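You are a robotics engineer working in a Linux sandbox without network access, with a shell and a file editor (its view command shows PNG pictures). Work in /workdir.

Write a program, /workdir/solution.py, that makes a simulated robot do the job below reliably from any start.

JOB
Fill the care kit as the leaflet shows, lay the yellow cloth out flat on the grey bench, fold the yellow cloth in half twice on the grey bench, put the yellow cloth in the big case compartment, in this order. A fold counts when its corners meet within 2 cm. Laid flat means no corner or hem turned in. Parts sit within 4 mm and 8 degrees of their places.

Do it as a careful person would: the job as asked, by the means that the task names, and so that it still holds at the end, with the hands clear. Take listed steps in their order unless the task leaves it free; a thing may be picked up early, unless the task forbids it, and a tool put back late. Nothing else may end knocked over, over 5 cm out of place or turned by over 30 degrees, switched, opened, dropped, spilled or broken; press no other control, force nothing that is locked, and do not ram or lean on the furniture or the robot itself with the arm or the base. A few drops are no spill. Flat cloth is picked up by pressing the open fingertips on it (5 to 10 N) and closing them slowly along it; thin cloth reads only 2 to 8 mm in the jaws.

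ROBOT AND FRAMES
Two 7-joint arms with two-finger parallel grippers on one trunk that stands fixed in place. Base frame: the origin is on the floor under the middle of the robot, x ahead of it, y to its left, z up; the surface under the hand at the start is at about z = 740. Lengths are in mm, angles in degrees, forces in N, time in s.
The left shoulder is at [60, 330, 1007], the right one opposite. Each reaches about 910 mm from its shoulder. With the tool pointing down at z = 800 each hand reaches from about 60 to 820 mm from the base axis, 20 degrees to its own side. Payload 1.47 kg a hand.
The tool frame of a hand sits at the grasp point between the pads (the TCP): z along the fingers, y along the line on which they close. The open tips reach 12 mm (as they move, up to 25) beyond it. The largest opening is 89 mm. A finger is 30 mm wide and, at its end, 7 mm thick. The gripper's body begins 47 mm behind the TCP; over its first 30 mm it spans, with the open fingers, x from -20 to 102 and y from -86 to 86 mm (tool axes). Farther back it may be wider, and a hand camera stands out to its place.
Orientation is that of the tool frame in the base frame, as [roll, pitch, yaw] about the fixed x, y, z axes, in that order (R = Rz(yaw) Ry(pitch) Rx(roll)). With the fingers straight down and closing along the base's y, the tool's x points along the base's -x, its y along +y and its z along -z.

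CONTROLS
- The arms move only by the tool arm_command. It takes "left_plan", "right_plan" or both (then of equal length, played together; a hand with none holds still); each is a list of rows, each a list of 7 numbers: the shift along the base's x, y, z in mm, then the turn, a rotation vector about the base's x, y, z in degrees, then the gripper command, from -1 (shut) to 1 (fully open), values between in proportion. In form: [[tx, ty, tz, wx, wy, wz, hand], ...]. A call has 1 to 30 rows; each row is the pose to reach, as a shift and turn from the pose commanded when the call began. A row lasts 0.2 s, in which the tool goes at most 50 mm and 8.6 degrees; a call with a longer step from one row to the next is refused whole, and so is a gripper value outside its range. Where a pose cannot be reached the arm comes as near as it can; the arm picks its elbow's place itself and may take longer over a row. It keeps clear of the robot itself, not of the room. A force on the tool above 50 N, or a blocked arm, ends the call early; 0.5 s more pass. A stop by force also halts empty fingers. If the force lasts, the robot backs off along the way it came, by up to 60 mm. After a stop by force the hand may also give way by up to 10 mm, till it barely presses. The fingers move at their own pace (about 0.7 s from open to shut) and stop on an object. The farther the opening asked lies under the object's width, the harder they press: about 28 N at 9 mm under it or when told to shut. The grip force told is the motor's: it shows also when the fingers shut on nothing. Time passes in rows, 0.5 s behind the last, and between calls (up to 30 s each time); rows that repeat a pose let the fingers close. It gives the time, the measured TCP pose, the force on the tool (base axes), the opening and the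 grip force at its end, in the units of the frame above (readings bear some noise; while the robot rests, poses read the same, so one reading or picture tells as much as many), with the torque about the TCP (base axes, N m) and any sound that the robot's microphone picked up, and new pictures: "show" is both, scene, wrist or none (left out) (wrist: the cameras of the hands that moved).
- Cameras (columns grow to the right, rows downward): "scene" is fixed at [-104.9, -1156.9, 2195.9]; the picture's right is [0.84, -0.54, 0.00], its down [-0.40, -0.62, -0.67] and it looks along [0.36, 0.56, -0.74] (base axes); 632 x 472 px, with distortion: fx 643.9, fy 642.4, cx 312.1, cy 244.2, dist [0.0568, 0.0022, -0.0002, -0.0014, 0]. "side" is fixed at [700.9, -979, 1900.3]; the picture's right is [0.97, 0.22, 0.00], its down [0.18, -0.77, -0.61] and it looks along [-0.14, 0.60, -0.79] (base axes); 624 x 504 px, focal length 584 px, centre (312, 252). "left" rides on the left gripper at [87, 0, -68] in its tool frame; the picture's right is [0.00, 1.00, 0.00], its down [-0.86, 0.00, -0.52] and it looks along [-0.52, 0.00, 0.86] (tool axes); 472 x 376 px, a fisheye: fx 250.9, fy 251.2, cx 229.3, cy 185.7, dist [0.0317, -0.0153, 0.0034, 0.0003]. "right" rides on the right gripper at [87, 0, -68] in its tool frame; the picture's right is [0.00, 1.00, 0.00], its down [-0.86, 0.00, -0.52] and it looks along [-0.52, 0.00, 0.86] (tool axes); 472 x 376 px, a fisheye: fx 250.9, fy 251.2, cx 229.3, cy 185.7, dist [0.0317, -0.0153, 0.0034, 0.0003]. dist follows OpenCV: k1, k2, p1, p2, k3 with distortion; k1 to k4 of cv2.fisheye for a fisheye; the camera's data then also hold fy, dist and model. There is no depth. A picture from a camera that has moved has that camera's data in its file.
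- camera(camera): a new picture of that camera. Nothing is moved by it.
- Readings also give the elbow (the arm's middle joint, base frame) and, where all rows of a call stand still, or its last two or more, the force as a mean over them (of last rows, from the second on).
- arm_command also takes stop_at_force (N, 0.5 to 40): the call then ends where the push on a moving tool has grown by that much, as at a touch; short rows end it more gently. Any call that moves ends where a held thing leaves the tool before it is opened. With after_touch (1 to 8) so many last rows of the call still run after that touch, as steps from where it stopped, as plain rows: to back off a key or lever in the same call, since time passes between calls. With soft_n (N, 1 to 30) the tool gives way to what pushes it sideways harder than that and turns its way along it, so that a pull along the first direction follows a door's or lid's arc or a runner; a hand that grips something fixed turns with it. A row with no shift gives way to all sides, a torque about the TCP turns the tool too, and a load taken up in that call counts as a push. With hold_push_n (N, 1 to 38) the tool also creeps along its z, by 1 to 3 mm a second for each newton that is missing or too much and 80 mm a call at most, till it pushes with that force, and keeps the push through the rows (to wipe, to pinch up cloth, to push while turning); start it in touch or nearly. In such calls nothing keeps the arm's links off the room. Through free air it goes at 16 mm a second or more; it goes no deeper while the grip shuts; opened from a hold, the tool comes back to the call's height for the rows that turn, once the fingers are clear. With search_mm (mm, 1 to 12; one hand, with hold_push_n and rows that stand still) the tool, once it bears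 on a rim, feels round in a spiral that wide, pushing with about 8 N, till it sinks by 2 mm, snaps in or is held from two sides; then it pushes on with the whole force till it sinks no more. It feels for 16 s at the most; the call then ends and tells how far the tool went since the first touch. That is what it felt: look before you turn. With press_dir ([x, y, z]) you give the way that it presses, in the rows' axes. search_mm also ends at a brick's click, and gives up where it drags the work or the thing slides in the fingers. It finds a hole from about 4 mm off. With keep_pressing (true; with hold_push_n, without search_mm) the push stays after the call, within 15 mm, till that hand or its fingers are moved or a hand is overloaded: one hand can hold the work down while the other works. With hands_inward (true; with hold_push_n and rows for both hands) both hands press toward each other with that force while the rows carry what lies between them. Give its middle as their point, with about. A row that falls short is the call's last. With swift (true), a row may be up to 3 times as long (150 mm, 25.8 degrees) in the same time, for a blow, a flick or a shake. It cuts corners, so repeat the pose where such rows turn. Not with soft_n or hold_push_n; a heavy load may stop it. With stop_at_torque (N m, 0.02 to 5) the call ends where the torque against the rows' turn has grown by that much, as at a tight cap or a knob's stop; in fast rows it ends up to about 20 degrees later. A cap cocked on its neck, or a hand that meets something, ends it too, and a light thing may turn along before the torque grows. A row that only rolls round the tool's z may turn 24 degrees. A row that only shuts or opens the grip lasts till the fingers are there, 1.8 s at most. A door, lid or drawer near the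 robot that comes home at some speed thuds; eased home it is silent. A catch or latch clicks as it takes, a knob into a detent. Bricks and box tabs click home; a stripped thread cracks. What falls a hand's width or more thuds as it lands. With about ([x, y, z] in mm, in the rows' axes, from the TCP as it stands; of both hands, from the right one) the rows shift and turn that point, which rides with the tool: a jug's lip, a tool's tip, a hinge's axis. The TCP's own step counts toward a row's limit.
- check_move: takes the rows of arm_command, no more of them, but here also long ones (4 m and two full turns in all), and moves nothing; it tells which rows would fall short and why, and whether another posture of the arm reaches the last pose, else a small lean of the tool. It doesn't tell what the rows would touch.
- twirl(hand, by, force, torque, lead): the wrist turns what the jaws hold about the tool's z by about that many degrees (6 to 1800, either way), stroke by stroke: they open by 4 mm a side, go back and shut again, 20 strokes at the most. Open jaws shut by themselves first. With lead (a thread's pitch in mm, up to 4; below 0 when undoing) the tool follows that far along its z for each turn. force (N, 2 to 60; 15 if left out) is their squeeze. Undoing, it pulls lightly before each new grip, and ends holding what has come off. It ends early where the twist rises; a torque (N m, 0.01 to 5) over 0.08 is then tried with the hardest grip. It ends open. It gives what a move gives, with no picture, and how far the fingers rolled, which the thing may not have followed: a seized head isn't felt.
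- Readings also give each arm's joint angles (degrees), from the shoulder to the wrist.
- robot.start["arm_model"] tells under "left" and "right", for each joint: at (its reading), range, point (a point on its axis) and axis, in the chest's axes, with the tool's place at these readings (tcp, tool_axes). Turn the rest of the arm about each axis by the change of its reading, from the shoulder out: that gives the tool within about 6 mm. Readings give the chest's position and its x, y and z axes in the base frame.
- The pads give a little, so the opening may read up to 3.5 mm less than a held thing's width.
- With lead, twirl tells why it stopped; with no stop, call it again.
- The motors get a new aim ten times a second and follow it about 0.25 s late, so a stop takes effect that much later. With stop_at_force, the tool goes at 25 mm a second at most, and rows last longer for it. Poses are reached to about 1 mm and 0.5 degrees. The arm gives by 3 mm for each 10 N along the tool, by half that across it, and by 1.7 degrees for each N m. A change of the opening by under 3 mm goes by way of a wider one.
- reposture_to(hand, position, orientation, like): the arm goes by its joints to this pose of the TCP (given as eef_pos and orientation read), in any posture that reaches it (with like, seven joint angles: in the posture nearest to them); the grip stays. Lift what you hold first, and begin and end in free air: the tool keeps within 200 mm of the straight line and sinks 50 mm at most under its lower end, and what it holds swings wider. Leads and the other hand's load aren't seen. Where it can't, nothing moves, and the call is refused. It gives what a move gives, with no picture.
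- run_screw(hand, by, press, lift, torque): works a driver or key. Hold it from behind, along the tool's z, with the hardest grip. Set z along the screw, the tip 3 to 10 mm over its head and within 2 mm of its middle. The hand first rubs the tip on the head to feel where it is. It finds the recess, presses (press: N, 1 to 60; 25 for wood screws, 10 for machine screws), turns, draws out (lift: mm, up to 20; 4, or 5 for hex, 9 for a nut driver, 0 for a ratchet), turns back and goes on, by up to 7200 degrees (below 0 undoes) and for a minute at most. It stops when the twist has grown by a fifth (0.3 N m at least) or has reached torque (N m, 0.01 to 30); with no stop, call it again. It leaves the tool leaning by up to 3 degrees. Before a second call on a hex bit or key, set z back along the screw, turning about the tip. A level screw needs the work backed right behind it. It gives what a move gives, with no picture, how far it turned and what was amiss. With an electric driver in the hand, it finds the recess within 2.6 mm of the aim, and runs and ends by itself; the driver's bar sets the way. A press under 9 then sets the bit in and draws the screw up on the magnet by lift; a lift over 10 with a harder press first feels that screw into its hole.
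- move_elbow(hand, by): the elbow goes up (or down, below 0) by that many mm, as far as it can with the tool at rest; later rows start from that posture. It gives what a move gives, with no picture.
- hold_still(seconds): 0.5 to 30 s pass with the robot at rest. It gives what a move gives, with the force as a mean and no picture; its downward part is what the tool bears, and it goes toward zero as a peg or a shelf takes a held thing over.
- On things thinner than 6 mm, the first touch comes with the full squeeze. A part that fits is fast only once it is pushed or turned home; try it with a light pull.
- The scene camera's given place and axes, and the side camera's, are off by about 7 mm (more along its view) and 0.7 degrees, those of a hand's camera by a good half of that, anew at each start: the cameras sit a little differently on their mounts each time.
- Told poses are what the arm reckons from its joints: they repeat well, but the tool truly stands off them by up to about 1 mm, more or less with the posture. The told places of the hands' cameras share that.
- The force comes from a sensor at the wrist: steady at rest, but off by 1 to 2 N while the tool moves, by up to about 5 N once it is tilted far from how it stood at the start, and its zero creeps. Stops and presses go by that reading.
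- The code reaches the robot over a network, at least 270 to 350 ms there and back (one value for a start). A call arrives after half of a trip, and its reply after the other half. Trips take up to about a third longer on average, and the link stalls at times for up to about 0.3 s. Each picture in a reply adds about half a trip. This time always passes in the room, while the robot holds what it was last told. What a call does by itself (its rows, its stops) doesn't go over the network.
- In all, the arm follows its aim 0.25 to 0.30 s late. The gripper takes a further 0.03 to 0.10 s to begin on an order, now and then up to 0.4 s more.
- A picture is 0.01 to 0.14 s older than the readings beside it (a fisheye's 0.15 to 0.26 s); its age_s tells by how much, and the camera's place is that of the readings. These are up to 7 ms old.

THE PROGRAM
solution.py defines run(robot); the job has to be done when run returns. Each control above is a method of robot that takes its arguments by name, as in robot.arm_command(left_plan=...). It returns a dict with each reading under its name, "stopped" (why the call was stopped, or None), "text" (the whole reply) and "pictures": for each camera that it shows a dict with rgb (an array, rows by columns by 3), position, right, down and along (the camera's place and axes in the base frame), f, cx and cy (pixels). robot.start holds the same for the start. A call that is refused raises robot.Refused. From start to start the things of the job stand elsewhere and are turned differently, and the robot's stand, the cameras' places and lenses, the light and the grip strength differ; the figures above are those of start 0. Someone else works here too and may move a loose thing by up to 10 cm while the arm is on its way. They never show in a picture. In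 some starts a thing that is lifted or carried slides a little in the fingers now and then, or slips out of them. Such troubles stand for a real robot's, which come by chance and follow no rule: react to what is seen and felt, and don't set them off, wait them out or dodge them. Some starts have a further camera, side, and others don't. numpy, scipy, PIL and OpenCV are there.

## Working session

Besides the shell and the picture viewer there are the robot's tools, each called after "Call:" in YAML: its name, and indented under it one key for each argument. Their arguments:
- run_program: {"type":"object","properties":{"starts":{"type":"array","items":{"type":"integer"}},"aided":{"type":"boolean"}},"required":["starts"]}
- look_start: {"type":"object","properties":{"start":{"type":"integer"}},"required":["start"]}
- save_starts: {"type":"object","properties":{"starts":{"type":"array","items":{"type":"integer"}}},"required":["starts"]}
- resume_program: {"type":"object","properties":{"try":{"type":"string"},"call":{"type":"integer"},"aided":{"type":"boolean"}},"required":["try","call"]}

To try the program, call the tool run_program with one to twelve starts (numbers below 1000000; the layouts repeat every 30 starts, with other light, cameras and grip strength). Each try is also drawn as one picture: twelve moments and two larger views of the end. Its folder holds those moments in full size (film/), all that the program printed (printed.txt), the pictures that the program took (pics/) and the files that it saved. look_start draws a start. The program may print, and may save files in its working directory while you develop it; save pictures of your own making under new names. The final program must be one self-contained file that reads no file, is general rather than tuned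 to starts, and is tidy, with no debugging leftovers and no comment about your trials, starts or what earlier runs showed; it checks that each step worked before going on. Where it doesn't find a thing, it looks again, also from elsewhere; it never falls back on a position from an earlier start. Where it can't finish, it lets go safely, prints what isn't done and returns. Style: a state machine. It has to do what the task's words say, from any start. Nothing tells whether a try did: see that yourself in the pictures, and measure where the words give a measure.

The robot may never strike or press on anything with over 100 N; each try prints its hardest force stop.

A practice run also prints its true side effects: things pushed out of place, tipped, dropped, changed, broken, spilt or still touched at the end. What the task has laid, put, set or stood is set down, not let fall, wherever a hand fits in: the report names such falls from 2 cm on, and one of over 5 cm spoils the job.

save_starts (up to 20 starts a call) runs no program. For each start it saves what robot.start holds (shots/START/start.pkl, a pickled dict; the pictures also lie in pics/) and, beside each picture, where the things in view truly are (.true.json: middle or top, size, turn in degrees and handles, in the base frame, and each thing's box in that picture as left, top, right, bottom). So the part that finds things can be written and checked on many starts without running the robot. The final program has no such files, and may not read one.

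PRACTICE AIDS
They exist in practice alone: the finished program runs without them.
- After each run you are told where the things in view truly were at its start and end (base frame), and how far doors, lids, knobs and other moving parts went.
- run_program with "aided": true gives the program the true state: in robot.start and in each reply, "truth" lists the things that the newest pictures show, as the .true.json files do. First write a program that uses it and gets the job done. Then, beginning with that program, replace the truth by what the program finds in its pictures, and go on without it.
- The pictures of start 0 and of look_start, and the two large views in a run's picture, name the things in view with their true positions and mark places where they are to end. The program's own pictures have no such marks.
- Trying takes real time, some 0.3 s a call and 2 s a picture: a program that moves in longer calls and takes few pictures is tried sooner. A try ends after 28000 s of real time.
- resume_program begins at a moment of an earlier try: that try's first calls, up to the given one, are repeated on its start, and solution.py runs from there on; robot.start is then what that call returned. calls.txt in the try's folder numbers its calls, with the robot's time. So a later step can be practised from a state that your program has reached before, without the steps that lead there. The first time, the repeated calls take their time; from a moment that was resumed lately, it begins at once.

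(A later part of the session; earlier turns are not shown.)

View /workdir/runs/048_start58/film.png

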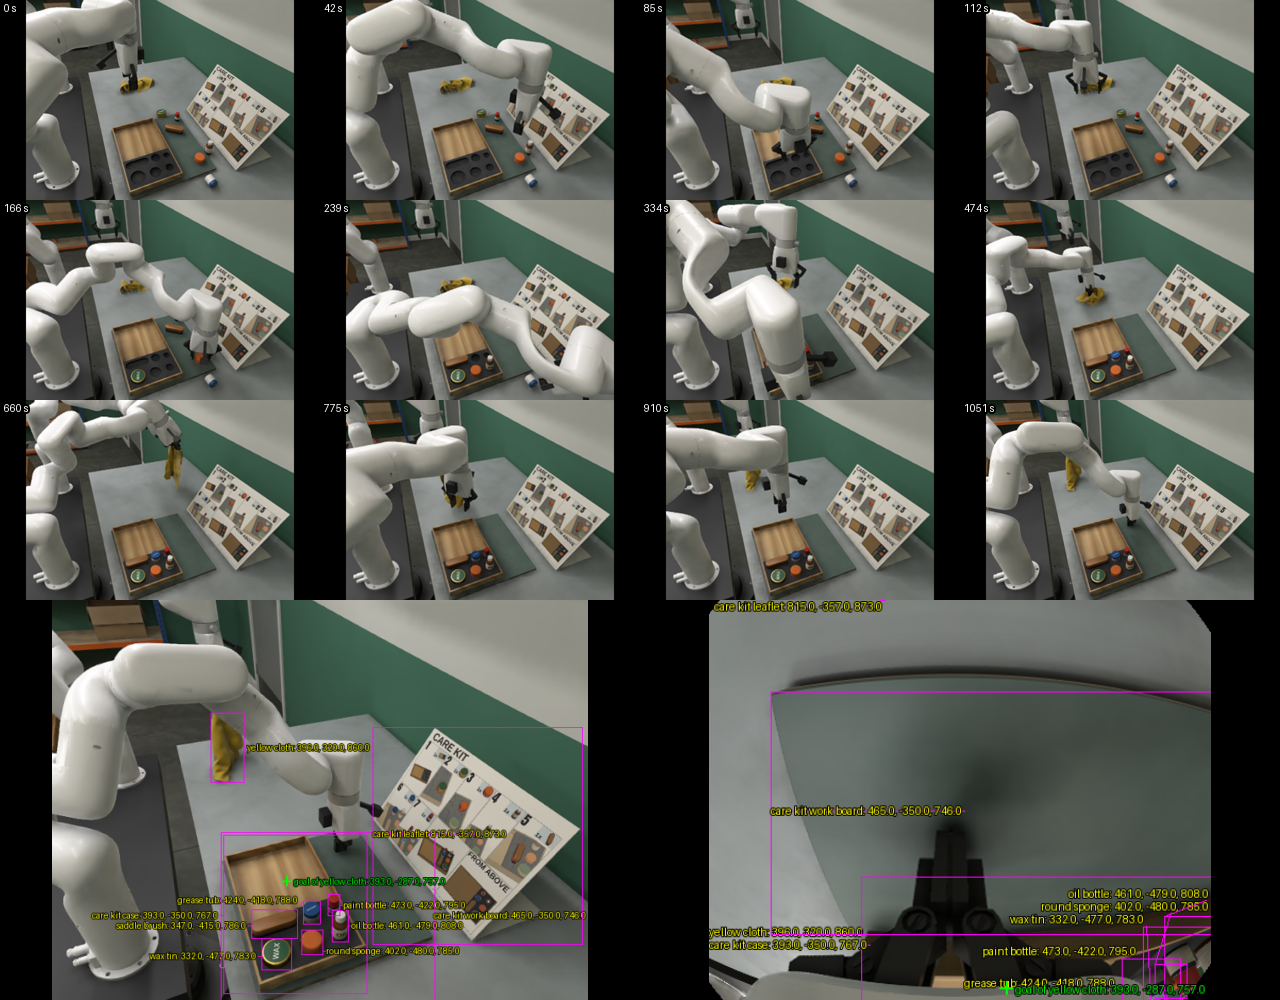

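```bash
cd /workdir; wc -l src/*.py; cat src/i_cloth.py
```

```text
   116 src/a_geometry.py
   178 src/b_motion.py
   205 src/c_vision.py
   290 src/d_things.py
   135 src/e_grips.py
   204 src/f_cloth.py
    75 src/g_worker.py
   283 src/h_kit.py
   506 src/i_cloth.py
    16 src/z_run.py
  2008 total


# ------------------------------------------------------ ways of handling cloth

SIDE_OF = {"left": 1, "right": -1}
AHEAD, LEFTWARD = vec(1, 0), vec(0, 1)
PINCH = 40.0


def behind_tips(tips, opening=0.0):
    """The tool's pose that brings the fingertips to a pose."""
    return tips @ Pose([0, 0, -tip_reach(opening)])


def overhead(x, y):
    return eye((x, y - 45, BENCH_Z), 270, 430, 20)


def abreast(middle, half, across, yaws, lean=(0.0, 0.0)):
    """The poses of two shut hands whose fingertips lie to both sides of a middle, on a line with that bearing."""
    return {hand: behind_tips(Pose(vec(middle) + vec(toward(across), 0) * half * side, down(yaws[hand], lean)))
            for hand, side in SIDE_OF.items()}


def wheeled(poses, middle, yaws):
    """The way on which two shut hands come abreast round a new middle and to these yaws, keeping their distance."""
    left, right = (poses[hand]([0, 0, tip_reach(0)]) for hand in HANDS)
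    before = {hand: yaw_and_lean(poses[hand].axes)[0] for hand in HANDS}
    across = bearing(left - right)
    return [abreast((left + right) / 2 * (1 - f) + f * vec(middle), norm(left - right) / 2, across + f * wrap(90 - across),
                    {hand: before[hand] + f * wrap(yaws[hand] - before[hand]) for hand in HANDS}) for f in np.linspace(0, 1, 5)]


def legs(way):
    return {hand: [poses[hand] for poses in way] for hand in way[0]}


class ClothWorker(KitStates):
    """The ways of seeing, pressing, pinching and carrying the cloth that its states share."""

    def __init__(self, robot):
        super().__init__(robot)
        self.cloth = self.rooms = self.front = self.brink = self.zone = self.plan = self.goal = self.open_end = None
        self.folds, self.sights, self.tried = 0, [], []
        self.was_flat, self.stowed, self.relays = False, False, 0
        self.random = np.random.default_rng(0)

    def outline(self, view, z):
        on_bench = lambda place: self.front - 80 < place[0] < self.front + 850 and self.brink - 1350 < place[1] < self.brink + 80
        view.hide(self.leaflet(Leaflet.CORNERS))
        self.hide_parts(view, self.case)
        return Outline(view, z, on_bench)

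    def see_cloth(self, place, z):
        """Measures the cloth from two places over it; None if it is not near that place."""
        self.arms.asked["left"], cloth = FULLY_OPEN, None
        for _ in range(3):
            y = place[1]
            x = next((x for x in np.arange(max(place[0] + 60, 450), 430, -20) if self.reaches("left", overhead(x, y))), 450)
            poses = sorted([overhead(x, y), overhead(x - 150, y)], key=lambda pose: norm(pose.place - self.arms.place("left")))
            outlines = [self.outline(view, z) for view in self.look("left", poses)]
            if len(outlines) < 2 or not all(outline.area for outline in outlines):
                break
            cloth = Cloth(*outlines)
            if norm(cloth.middle - place) < (90 if cloth.whole else 15):
                break
            place = cloth.middle
        return cloth

    def reaches(self, hand, pose):
        return 22 < self.arms.model[hand].twist(*pose) < 338 and self.rooms[hand].reaches(pose)

    def fits(self, hand, tips, opening):
        """Whether a hand can come down with its fingertips to that pose."""
        room, pose = self.rooms[hand], behind_tips(tips, opening)
        clear = room.snug.clearance(pose(hand_points(opening)[1])).min() > 8
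        return clear and self.reaches(hand, pose) and self.reaches(hand, pose.raised(80))

    def ways_onto(self, hand, place, direction, opening, turns=(0, 180, -12, 12, 168, 192)):
        """The fingertip poses, the best first, in which a hand can stand astride a line through that place."""
        spots = [Pose(vec(place, BENCH_Z), down(bearing(direction) + more)) for more in turns]
        return [spot for spot in spots if self.fits(hand, spot, opening)]

    def way_in(self, spots, opening):
        """How two hands come over their spots: they turn their wrists while they are far apart."""
        x, y, _ = np.mean([spot.place for spot in spots.values()], 0)
        wide = {hand: Pose([min(x, 520), y + 175 * SIDE_OF[hand], BENCH_Z + 170], spots[hand].axes) for hand in HANDS}
        return wide, {hand: behind_tips(spots[hand], opening).raised(80) for hand in HANDS}

    def fit_together(self, spots, opening):
        wide, over = self.way_in(spots, opening)
        way = [[Pose(wide[hand].place * (1 - f) + over[hand].place * f, over[hand].axes) for hand in HANDS] for f in (0.5, 0.75, 1)]
        return (all(self.reaches(hand, wide[hand]) for hand in HANDS) and
                all(gap_between(left, opening, right, opening) > 12 for left, right in way))

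    def can_go(self, way):
        """Whether two shut hands can go a way together without meeting or winding a wrist right round."""
        for hand, poses in legs(way).items():
            twists = [self.arms.model[hand].twist(*pose) for pose in poses]
            if abs(np.diff(twists)).max() > 180 or not all(self.reaches(hand, pose) for pose in poses):
                return False
        return all(gap_between(poses["left"], 0, poses["right"], 0) > 8 for poses in way)

    def come_down(self, spots, opening, check=False):
        """Sets the fingertips of one hand or both just over their spots. With check, it first makes sure
        from close by that the cloth lies as it was seen."""
        arms = self.arms
        for hand in spots:
            arms.asked[hand] = opening
        if len(spots) == 2:
            wide, over = self.way_in(spots, opening)
            arms.go(**{hand: [(wide[hand].place, None), wide[hand], over[hand]] for hand in HANDS})
        else:
            for hand, spot in spots.items():
                self.travel(hand, behind_tips(spot, opening).raised(80))
        if check:
            view = self.view("left")
            view.hide(arms.pose("right")(np.vstack(hand_points(opening))))
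            if self.cloth.strays_from(self.outline(view, self.cloth.z)) > 5:
                raise Trouble("the cloth is no longer where it was seen")
        arms.go(**{hand: [behind_tips(spot, opening).raised(25)] for hand, spot in spots.items()})
        arms.go(**{hand: [behind_tips(spot, opening).raised(3)] for hand, spot in spots.items()}, step=11)

    def press(self, hands, force, opening, shifts=None, spin=0.0, pace=6.0):
        """Presses the fingertips on the cloth, and meanwhile brings them to an opening, shifts and spins them."""
        arms, plans = self.arms, {}
        shifts = shifts or {hand: np.zeros(2) for hand in hands}
        count = int(np.clip(max(max(norm(shifts[hand]) / pace, abs(opening - arms.asked[hand]) / 8) for hand in hands) + abs(spin) / 7, 2, 25))
        for hand in hands:
            first, plans[hand + "_plan"] = arms.asked[hand], []
            for f in np.clip(np.arange(-3, count + 2) / count, 0, 1):
                arms.asked[hand] = first + f * (opening - first)
                plans[hand + "_plan"].append([*map(float, vec(f * shifts[hand], 0, 0, 0, f * spin)), arms.grip_value(hand)])
        arms.call("arm_command", hold_push_n=force, **plans)

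    def lift(self, hands, by):
        self.arms.move(**{hand: [self.arms.pose(hand).raised(by)] for hand in hands}, step=12)

    def holds_cloth(self, hand):
        return self.arms.asked[hand] == 0 and self.arms.opening(hand) > 0.9

    def pinch(self, spots, force, check=False):
        """Picks the cloth up at these spots."""
        self.come_down(spots, PINCH, check)
        self.press(spots, force, 0)
        self.lift(spots, 22)
        empty = [hand for hand in spots if not self.holds_cloth(hand)]
        if empty:
            self.tried += [spots[hand].place[:2] for hand in empty]
            self.arms.go(**{hand: [self.arms.pose(hand).raised(-14)] for hand in spots}, step=12)
            self.unpinch(list(spots))
            raise Trouble(f"the {empty[0]} hand did not get hold of the cloth")

    def unpinch(self, hands, shift=(0.0, 0.0)):
        """Opens the fingers on the bench, which spreads what they held."""
        self.press(hands, 4, 50, {hand: vec(shift) for hand in hands})
        self.lift(hands, 40)

    def slide(self, place, yaw, opening, shift, spin):
        """Pushes the folded cloth along under the left hand's fingertips."""
        self.come_down({"left": Pose(vec(place, self.cloth.z - 3), down(yaw))}, opening, check=True)
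        self.press(["left"], 4, opening, {"left": shift}, spin, pace=15)
        self.lift(["left"], 45)

    def lead(self, *stations, **options):
        """Takes the left hand's shut fingertips through stations: a place and a lean toward the right."""
        self.arms.go(left=[behind_tips(Pose(station[:3], down(180, -LEFTWARD * station[3]))) for station in stations], **options)

    def scoop(self, x):
        """Takes the end of the cloth that hangs over the bench's left edge between the fingers; returns the
        fingertips' station."""
        arms, tool = self.arms, down(180, -LEFTWARD * 55)
        upward = tool[:, 1] * np.sign(tool[2, 1])

        def lower_tip_at(out, up, opening=80.0):
            return behind_tips(Pose(vec(x, self.brink + out, BENCH_Z + up) + upward * opening / 2, tool), opening)

        arms.asked["left"] = 80.0
        arms.go(left=[lower_tip_at(64, 75), lower_tip_at(64, -20)])
        for out in (7, 10, 13):
            arms.go(left=[lower_tip_at(60, -43), lower_tip_at(out + 12, -43)], step=14)
            if not arms.move(left=[lower_tip_at(out, -43), lower_tip_at(out, 0)], step=5, stop_at_force=8):
                break
        else:
            raise Trouble("the lower finger does not get past the bench's edge")
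        rows, place = [], arms.place("left")
        for arms.asked["left"] in (70, 60, 50, 40, 30, 20, 10, 0, 0, 0, 0):
            rows.append([*map(float, lower_tip_at(out, 0, arms.asked["left"]).place - place), 0, 0, 0, arms.grip_value("left")])
        arms.call("arm_command", left_plan=rows)
        if not self.holds_cloth("left"):
            raise Trouble("the fingers did not close on the cloth's end")
        return vec(arms.pose("left")([0, 0, tip_reach(0)]), 55)

    def clear_case(self):
        """Takes the right hand out of the way of a left hand that comes over the case."""
        self.arms.go(right=[(vec(self.arms.place("right")[:2], 1000), None), (vec(330, self.case.place[1] - 310, 1000), None)])

    def clear_bench(self):
        """Takes the left hand out of the way of a right hand that works over the case and beside it."""
        self.travel("left", Pose(vec(400, self.zone[1] + 320, 1000), down(200)))

    def rest_right_hand(self, y=40):
        place = self.arms.place("right")
        rest = vec(400, self.board.place[1] + y, 1000)
        if norm(place - rest) > 10:
            self.arms.go(right=[(vec(place[0], place[1] - 60, max(place[2], BENCH_Z + 150)), None), (rest, None)])


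# ----------------------------------------------------------- states: the cloth

class ClothStates(ClothWorker):
    """Each state does one step and returns the next state; judge_cloth checks what came of it."""

    def measure_bench(self):
        """Learns from the case how the left camera sits, finds the bench's front and left edges,
        and chooses where the cloth is to be laid out."""
        self.arms.asked["left"] = FULLY_OPEN
        self.clear_case()
        self.rooms = {hand: self.room(hand) for hand in HANDS}
        sights = [eye(self.case([0, y, 0]), yaw, height, slant) for y, yaw, height, slant in
                  ((20, 270, 230, 45), (60, 230, 300, 40), (60, 255, 200, 52), (110, 250, 280, 50), (150, 225, 220, 55))]
        views = self.look("left", [sight for sight in sights if self.reaches("left", sight)][:3])
        for view in views:
            self.hide_parts(view, self.case)
        if not views or fit_to_edges(Case(), self.case, views, near(self.case, 0.5, 0.05), (10, 5, 3, 2), remount=True)[1] < 0.5:
            raise Trouble("the left camera does not see the case")
        place = vec(420, self.case.place[1] + 690)
        for _ in range(3):
            view, = self.look("left", [overhead(*place)])
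            to_front, to_brink = bench_end(view, place + [30, -50], -AHEAD), bench_end(view, place - [0, 100], LEFTWARD)
            if to_front and to_brink and 200 < to_brink < 280:
                self.front, self.brink = place[0] + 30 - to_front, place[1] - 100 + to_brink
                self.zone = self.choose_zone()
                return self.find_cloth
            place[1] += to_brink - 240 if to_brink else 150
        raise Trouble("the bench's edges are not in sight")

    def choose_zone(self):
        """The place for the middle of the laid cloth: beside the board, with its corners in reach of both hands."""
        for y, x in product(self.board.place[1] + [420, 400, 380], np.arange(np.clip(self.front + 246, 466, 526), self.front + 165, -8)):
            if self.fits("right", Pose([x + 154, y - 145, BENCH_Z], down(135)), 50):
                break
        return vec(x, y)

    def find_cloth(self):
        for y in (self.zone[1] + 130, self.brink - 150, self.zone[1] - 200, self.zone[1] - 450):
            self.rest_right_hand(min(40, y - self.board.place[1] - 330))
            self.cloth = self.see_cloth(vec(520, y), BENCH_Z + 2)
            if self.cloth:
                self.goal = self.cloth.middle
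                return self.judge_cloth if self.folds else self.choose_step
        raise Trouble("the cloth is not in sight")

    def judge_cloth(self):
        """Looks at the cloth where the last step should have left it."""
        self.rest_right_hand()
        self.cloth = self.see_cloth(self.goal, BENCH_Z + (2, 4, 7)[self.folds])
        return self.choose_step if self.cloth else self.find_cloth

    def choose_step(self):
        """Goes on if the cloth's outline shows that the steps so far have worked, else back to laying it out."""
        cloth = self.cloth
        unseen = 25 * (cloth.points[:, 1].max() > self.brink - 5)
        if cloth.middle[1] < self.board.place[1] + 230:
            return self.retrieve_cloth
        if self.folds == 2 and cloth.measures(SIDE / 2, SIDE / 2, unseen):
            return self.turn_packet
        if self.folds and cloth.measures(SIDE, SIDE / 2, unseen):
            self.folds = 1
            return self.slide_strip
        self.folds, self.was_flat = 0, cloth.lies_flat()
        if self.was_flat or (cloth.is_taut() and self.relays > 7):
            return self.fold_once
        self.sights.append(cloth)
        gains = len(self.sights) < 3 or cloth.cover > self.sights[-3].cover + 0.02 or (len(self.sights) < 5 and cloth.cover > 0.93)
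        if cloth.is_spread() and gains and sum(sight.is_taut() for sight in self.sights) < 2:
            return self.smooth_cloth
        self.relays += cloth.is_taut()
        return self.choose_corners

    def choose_corners(self):
        """Picks the two tips that are most like the ends of one hem, and a way to get both in hand."""
        doubt = {tip: self.random.uniform(0.9, 1) * 0.7 ** sum(norm(place - tip.place[:2]) < 60 for place in self.tried)
                 for tip in self.cloth.tips}
        hems = sorted(((worth * doubt[a] * doubt[b], a, b, behind) for worth, a, b, behind in self.cloth.hems()), key=lambda hem: -hem[0])
        plans = [(0.004, None, self.gather_cloth)]
        for worth, left, right, behind in hems[:4]:
            plans.append((worth, self.plan_pair({"left": (left, int(not behind)), "right": (right, int(behind))}), self.lay_out))
            fetch = (self.plan_fetch(right, self.zone - [max(left.place[0] - 680, 0), 130]) or self.plan_fetch(left, self.zone + [40, 130]))
            plans.append((worth * (0.6 if self.cloth.cover < 0.65 else 0.2), fetch, self.fetch_corner))
        _, self.plan, state = max(plans[:1] + [plan for plan in plans if plan[1]], key=lambda plan: plan[0])
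        return state

    def plan_pair(self, ends):
        """Where both hands can pinch the ends of a hem, the way on which they then come abreast, their yaws there,
        and the direction along x in which they lead the cloth."""
        for pair in product(*(self.ways_onto(hand, *tip.pinch_place(hem), PINCH) for hand, (tip, hem) in ends.items())):
            spots = dict(zip(HANDS, pair))
            yaws = {hand: yaw_and_lean(spots[hand].axes)[0] - bearing(tip.sides[hem]) - 90 * SIDE_OF[hand] for hand, (tip, hem) in ends.items()}
            way = wheeled({hand: behind_tips(spots[hand]).raised(70) for hand in HANDS}, vec(430, self.zone[1], BENCH_Z + 110), yaws)
            if self.fit_together(spots, PINCH) and self.can_go(way):
                return spots, way, yaws, 1 if ends["right"][1] else -1
        return None

    def plan_fetch(self, tip, aim):
        """Where the left hand can pinch a tip, and the shift that brings that to an aim."""
        shift = vec(max(aim[0], self.front + 50), aim[1]) - tip.place[:2]
        shift = unit(shift) * min(norm(shift), 330)
        for way in (way for hem in np.argsort(tip.runs) for way in self.ways_onto("left", *tip.pinch_place(hem), PINCH)):
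            if norm(shift) > 60 and all(self.reaches("left", way.moved(vec(f * shift, 35, 0, 0, 0))) for f in (0.5, 1)):
                return way, shift, tip.outward
        return None

    def gather_cloth(self):
        """With no corners to take, has some outer part of the cloth drawn out."""
        for direction in map(toward, self.random.uniform(0, 360, 20)):
            place = self.cloth.points[np.argmax(self.cloth.points @ direction)]
            self.plan = self.plan_fetch(Tip(place, -np.array([direction] * 2), np.zeros(1), 0, 0), self.zone + 150 * direction)
            if self.plan:
                return self.fetch_corner
        raise Trouble("no part of the cloth can be taken")

    def fetch_corner(self):
        """Draws a corner along the bench with the left hand, to where it can be taken for laying out."""
        spot, shift, outward = self.plan
        self.pinch({"left": spot}, 7)
        self.arms.go(left=[(vec(spot.place[:2] + shift, BENCH_Z + z), None) for z in (35, 29)], step=25)
        self.unpinch(["left"], 15 * outward)
        self.goal, self.sights, self.tried = self.cloth.middle + shift / 2, [], []
        return self.judge_cloth

    def lay_out(self):
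        """Takes two corners, pulls the hem between them straight, lets the cloth hang below it and draws it out
        over the bench, with the same side up as before."""
        arms, (spots, way, yaws, lead), (x, y) = self.arms, self.plan, self.zone
        self.tried += [spot.place[:2] for spot in spots.values()]
        self.pinch(spots, 7)
        arms.go(**legs(way), step=30, wait=1)
        arms.move(**legs([abreast(vec(430, y + 30, BENCH_Z + 110), 200, 90, yaws)]), step=5, stop_at_force=1.5)
        half = (arms.place("left")[1] - arms.place("right")[1]) / 2 - 3
        y, end = y + max(half - 140, 0), max(x + 95 * lead, 450 + 105 * lead, self.front + 95)
        lean = 35 * AHEAD * (lead < 0)
        stations = [abreast(vec(end - lead * back, y, BENCH_Z + up), half, 90, yaws, lean * (back > 0))
                    for back, up in ((320, 315), (310, 285), (255, 240), (0, 32), (0, 4))]
        arms.go(**legs([abreast(vec(400, y, BENCH_Z + 330), half, 90, yaws), stations[0]]), step=35, wait=3)
        arms.go(**legs(stations[1:4]), step=28, wait=1)
        arms.go(**legs(stations[4:]), step=7)
        self.unpinch(HANDS, 40 * lead * AHEAD)
        self.goal, self.sights = vec(end - 95 * lead, y), []
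        self.tried = [arms.place(hand)[:2] for hand in HANDS]
        return self.judge_cloth

    def smooth_cloth(self):
        """Strokes the two corners that lie most too close together out to where a flat cloth has them."""
        corners = self.cloth.outermost()
        middle = corners.mean(0)
        first = bearing(sum(toward(bearing(corner - middle) - 90 * k) for k, corner in enumerate(corners)))
        first += np.clip(wrap(45 - first, 90), -3, 3)
        outwards = np.array([toward(first + 90 * k) for k in range(4)])
        aims = middle + np.clip(self.zone - middle, -10, 10) + outwards * (SIDE + 6) / np.sqrt(2)
        lacks = {(a, b): (norm(aims[a] - aims[b]) - norm(corners[a] - corners[b])) * self.random.uniform(0.7, 1)
                 for a, b in permutations(range(4), 2) if unit(corners[a] - corners[b])[1] > 0.4}
        for pair in sorted(lacks, key=lacks.get, reverse=True):
            ways = [self.ways_onto(hand, corners[k] - 25 * outwards[k], -outwards[k], 24, (0, 180, -25, 25)) for hand, k in zip(HANDS, pair)]
            for spots in (dict(zip(HANDS, both)) for both in product(*ways)):
                if self.fit_together(spots, 50):
                    self.come_down(spots, 24)
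                    self.press(HANDS, 3, 50, {hand: aims[k] - corners[k] for hand, k in zip(HANDS, pair)})
                    self.lift(HANDS, 40)
                    self.goal = middle
                    return self.judge_cloth
        return self.choose_corners

    def fold_x(self):
        return max(self.front + 98, 350)

    def fold_once(self):
        """Lifts the cloth by its middle line, so that its halves hang together, and lays them down."""
        arms, (middle, across, length, _) = self.arms, self.cloth.frame(LEFTWARD)
        yaws = {"left": 270, "right": 90}
        spots = {hand: Pose(vec(middle + side * across * (length / 2 - 18), BENCH_Z), down(yaws[hand] + bearing(across) - 90))
                 for hand, side in SIDE_OF.items()}
        if not all(self.fits(hand, spots[hand], PINCH) for hand in HANDS):
            return self.choose_corners
        self.pinch(spots, 5, check=True)
        x, y, top = self.fold_x() + 75, self.zone[1], BENCH_Z + 137
        arms.go(**{hand: [(vec(arms.place(hand)[:2], top + 45), None)] for hand in HANDS}, step=25)
        arms.go(**legs(wheeled({hand: arms.pose(hand) for hand in HANDS}, vec(x - 177, y, top + 20), yaws)), step=30, wait=3)
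        stations = ((-177, top + 8, 0), (-162, top - 12, 0), (-50, BENCH_Z + 25, 20), (0, BENCH_Z + 5.5, 25))
        arms.go(**legs([abreast((x + ahead, y, z), length / 2 - 18, 90, yaws, -AHEAD * lean) for ahead, z, lean in stations]), step=18, wait=1)
        arms.set_fingers({hand: 16 for hand in HANDS})
        arms.go(**{hand: [arms.pose(hand) @ Pose([0, 0, -40])] for hand in HANDS}, step=12)
        self.goal, self.folds = vec(x - 75, y), 1
        return self.judge_cloth

    def slide_strip(self):
        """Slides the once folded cloth till one end hangs over the bench's left edge."""
        middle, along, length, _ = self.cloth.frame(self.cloth.long_way(LEFTWARD))
        end, aim, askew = middle + along * (SIDE - length / 2), vec(self.fold_x(), self.brink + 33), wrap(90 - bearing(along))
        if (abs(aim - end) < [15, 8]).all() and abs(askew) < 4:
            return self.fold_again
        self.slide(end - 52 * along, 270 - askew, 80, aim - 52 * LEFTWARD - end + 52 * along, askew)
        self.goal = aim - [0, SIDE / 2]
        return self.judge_cloth

    def fold_again(self):
        """Takes the overhanging end and brings it over, in an arc, on to the other end."""
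        arms, (middle, along, length, _) = self.arms, self.cloth.frame(LEFTWARD)
        end, other_end = middle + along * (SIDE - length / 2), middle - along * length / 2
        first = self.scoop(end[0] - along[0] * (end[1] - self.brink) - 5)
        last = vec(other_end + along * (end[1] - first[1] + 23) - [10, 0], BENCH_Z + 12, -38)
        arc = np.radians(np.linspace(15, 180, 12))
        stations = first + np.outer((1 - np.cos(arc)) / 2, last - first) + np.outer(np.sin(arc), [0, 0, 115, 0])
        stations[:, 3] = np.interp(arc, [0, np.pi], [first[3], last[3]])
        self.lead(*stations[:6], step=22)
        self.lead(*stations[6:], step=15, wait=1)
        arms.set_fingers({"left": 10})
        arms.go(left=[(arms.place("left") + away, None) for away in ([0, -35, 8], [0, -45, 60])], step=10)
        self.goal, self.folds, self.open_end = other_end + along * SIDE / 4, 2, -along
        return self.judge_cloth

    def turn_packet(self):
        """Turns the twice folded cloth on the bench till the end with its four hems hangs over the edge."""
        middle, self.open_end, length, _ = self.cloth.frame(self.open_end)
        middle = middle + self.open_end * (SIDE / 2 - length) / 2
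        aim, spin = vec(self.fold_x(), self.brink + 37 - SIDE / 4), wrap(-bearing(self.open_end)) + 90
        if (abs(aim - middle) < [15, 8]).all() and abs(spin) < 5:
            return self.carry_packet
        self.slide(middle, 270 - spin, 70, aim - middle, spin)
        self.goal, self.open_end = aim, LEFTWARD
        return self.judge_cloth

    def carry_packet(self):
        """Takes the folded cloth by its hems, lets it hang into the big compartment and lays it down there."""
        arms, middle = self.arms, self.cloth.frame(LEFTWARD)[0]
        if not self.refit_case(self.view_case(90)):
            self.zone = None
            return self.find_case
        self.clear_case()
        aside = min(18, 450 - middle[0])
        x, y, z, lean = self.scoop(middle[0] + aside)
        self.lead((x, y - 14, z + 60, lean), (x, y - 64, z + 160, lean), step=20, wait=2)
        stations = [vec(self.case([aside, y, z]), lean) for y, z, lean in
                    ((240, 148, 55), (-10, 143, 55), (-24, 115, 55), (-12, 90, 55), (81, 18, 42), (107, -4, 32), (109, -12, 28))]
        self.lead(*stations[:2], step=35, wait=4)
        self.lead(*stations[2:], step=12, wait=1)
        arms.set_fingers({"left": 14})
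        arms.go(left=[(arms.place("left") + away, None) for away in ([0, 22, 22], [0, 35, 80])], step=10)
        return self.check_case

    def check_case(self):
        """Looks whether the cloth lies folded in the big compartment."""
        self.clear_bench()
        self.arms.asked["right"] = FULLY_OPEN
        views = self.look("right", [eye(self.case([x, 63, -20]), 150, 270, 20) for x in (-50, 40)])
        outlines = [self.outline(view, BENCH_Z + 24) for view in views]
        if len(outlines) < 2 or not all(outline.area for outline in outlines):
            return self.find_cloth
        self.cloth = Cloth(*outlines)
        spread = self.case.own(np.insert(self.cloth.points, 2, 0, axis=1))[:, :2] - Case.COMPARTMENT
        self.stowed = abs(spread).max() < 110 and self.cloth.measures(SIDE / 2, SIDE / 2, 15)
        return None if self.stowed else self.retrieve_cloth

    def retrieve_cloth(self):
        """Brings a cloth that lies badly in the case, or on the board, back to the free bench."""
        middle, ground = self.cloth.middle, self.rooms["right"].ground
        around = ground.widened(34)
        self.clear_bench()
        for share, point, yaw in product((0, 0.35, 0.7), self.cloth.points[::150], (180, 135, 90)):
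            place = vec(middle + share * (point - middle), 0)
            spot = Pose(place + UP * (4 - ground.clearance(place)), down(yaw))
            if around.clearance(spot.place) > 2 and self.fits("right", spot, PINCH):
                self.pinch({"right": spot}, 7)
                self.folds, self.sights, self.goal = 0, [], self.zone - [0, 60]
                self.arms.go(right=[(vec(place[:2], BENCH_Z + 300), None), (vec(450, self.zone[1] + 20, BENCH_Z + 260), None),
                                    (vec(450, self.zone[1] + 50, BENCH_Z + 32), None)], step=25)
                self.unpinch(["right"])
                return self.judge_cloth
        raise Trouble("the cloth cannot be taken from where it lies")

    def recover(self):
        """Lays down what is still held, brings the hands clear and looks anew."""
        if self.zone is None:
            return self.recover_kit()
        arms = self.arms
        if arms.place("left")[2] < BENCH_Z + 60 and arms.place("left")[1] > self.brink - 20 and arms.tool("left")[1, 2] < -0.5:
            arms.set_fingers({"left": 80})
            arms.move(left=[(arms.place("left") + away, None) for away in ([0, 0, -20], [0, 70, -20], [0, 70, 100])], step=20)
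        holding = [hand for hand in HANDS if self.holds_cloth(hand)]
        if holding:
            shift = np.clip(self.zone[0] + 110 - max(arms.place(hand)[0] for hand in holding), -200, 300)
            arms.move(**{hand: [(vec(arms.place(hand)[:2] + [shift, 0], BENCH_Z + 30), None)] for hand in holding}, step=25)
            self.unpinch(holding)
        arms.move(**{hand: [(vec(arms.place(hand)[:2], max(arms.place(hand)[2], BENCH_Z + 140)), None)] for hand in HANDS})
        return self.find_cloth

    def finish(self):
        """Lets go safely of whatever is still held, and tells what is left undone."""
        if not self.stowed:
            with suppress(Trouble):
                self.recover()
        steps = {f"seating the {part.name}": part in self.seated for part in PARTS}
        steps.update({"laying the cloth out flat": self.was_flat, "folding the cloth twice": self.folds == 2,
                      "putting the cloth in the big compartment": self.stowed})
        undone = [step for step, done in steps.items() if not done]
        print("Not done: " + ", ".join(undone) + "." if undone else "The job is done.")
```

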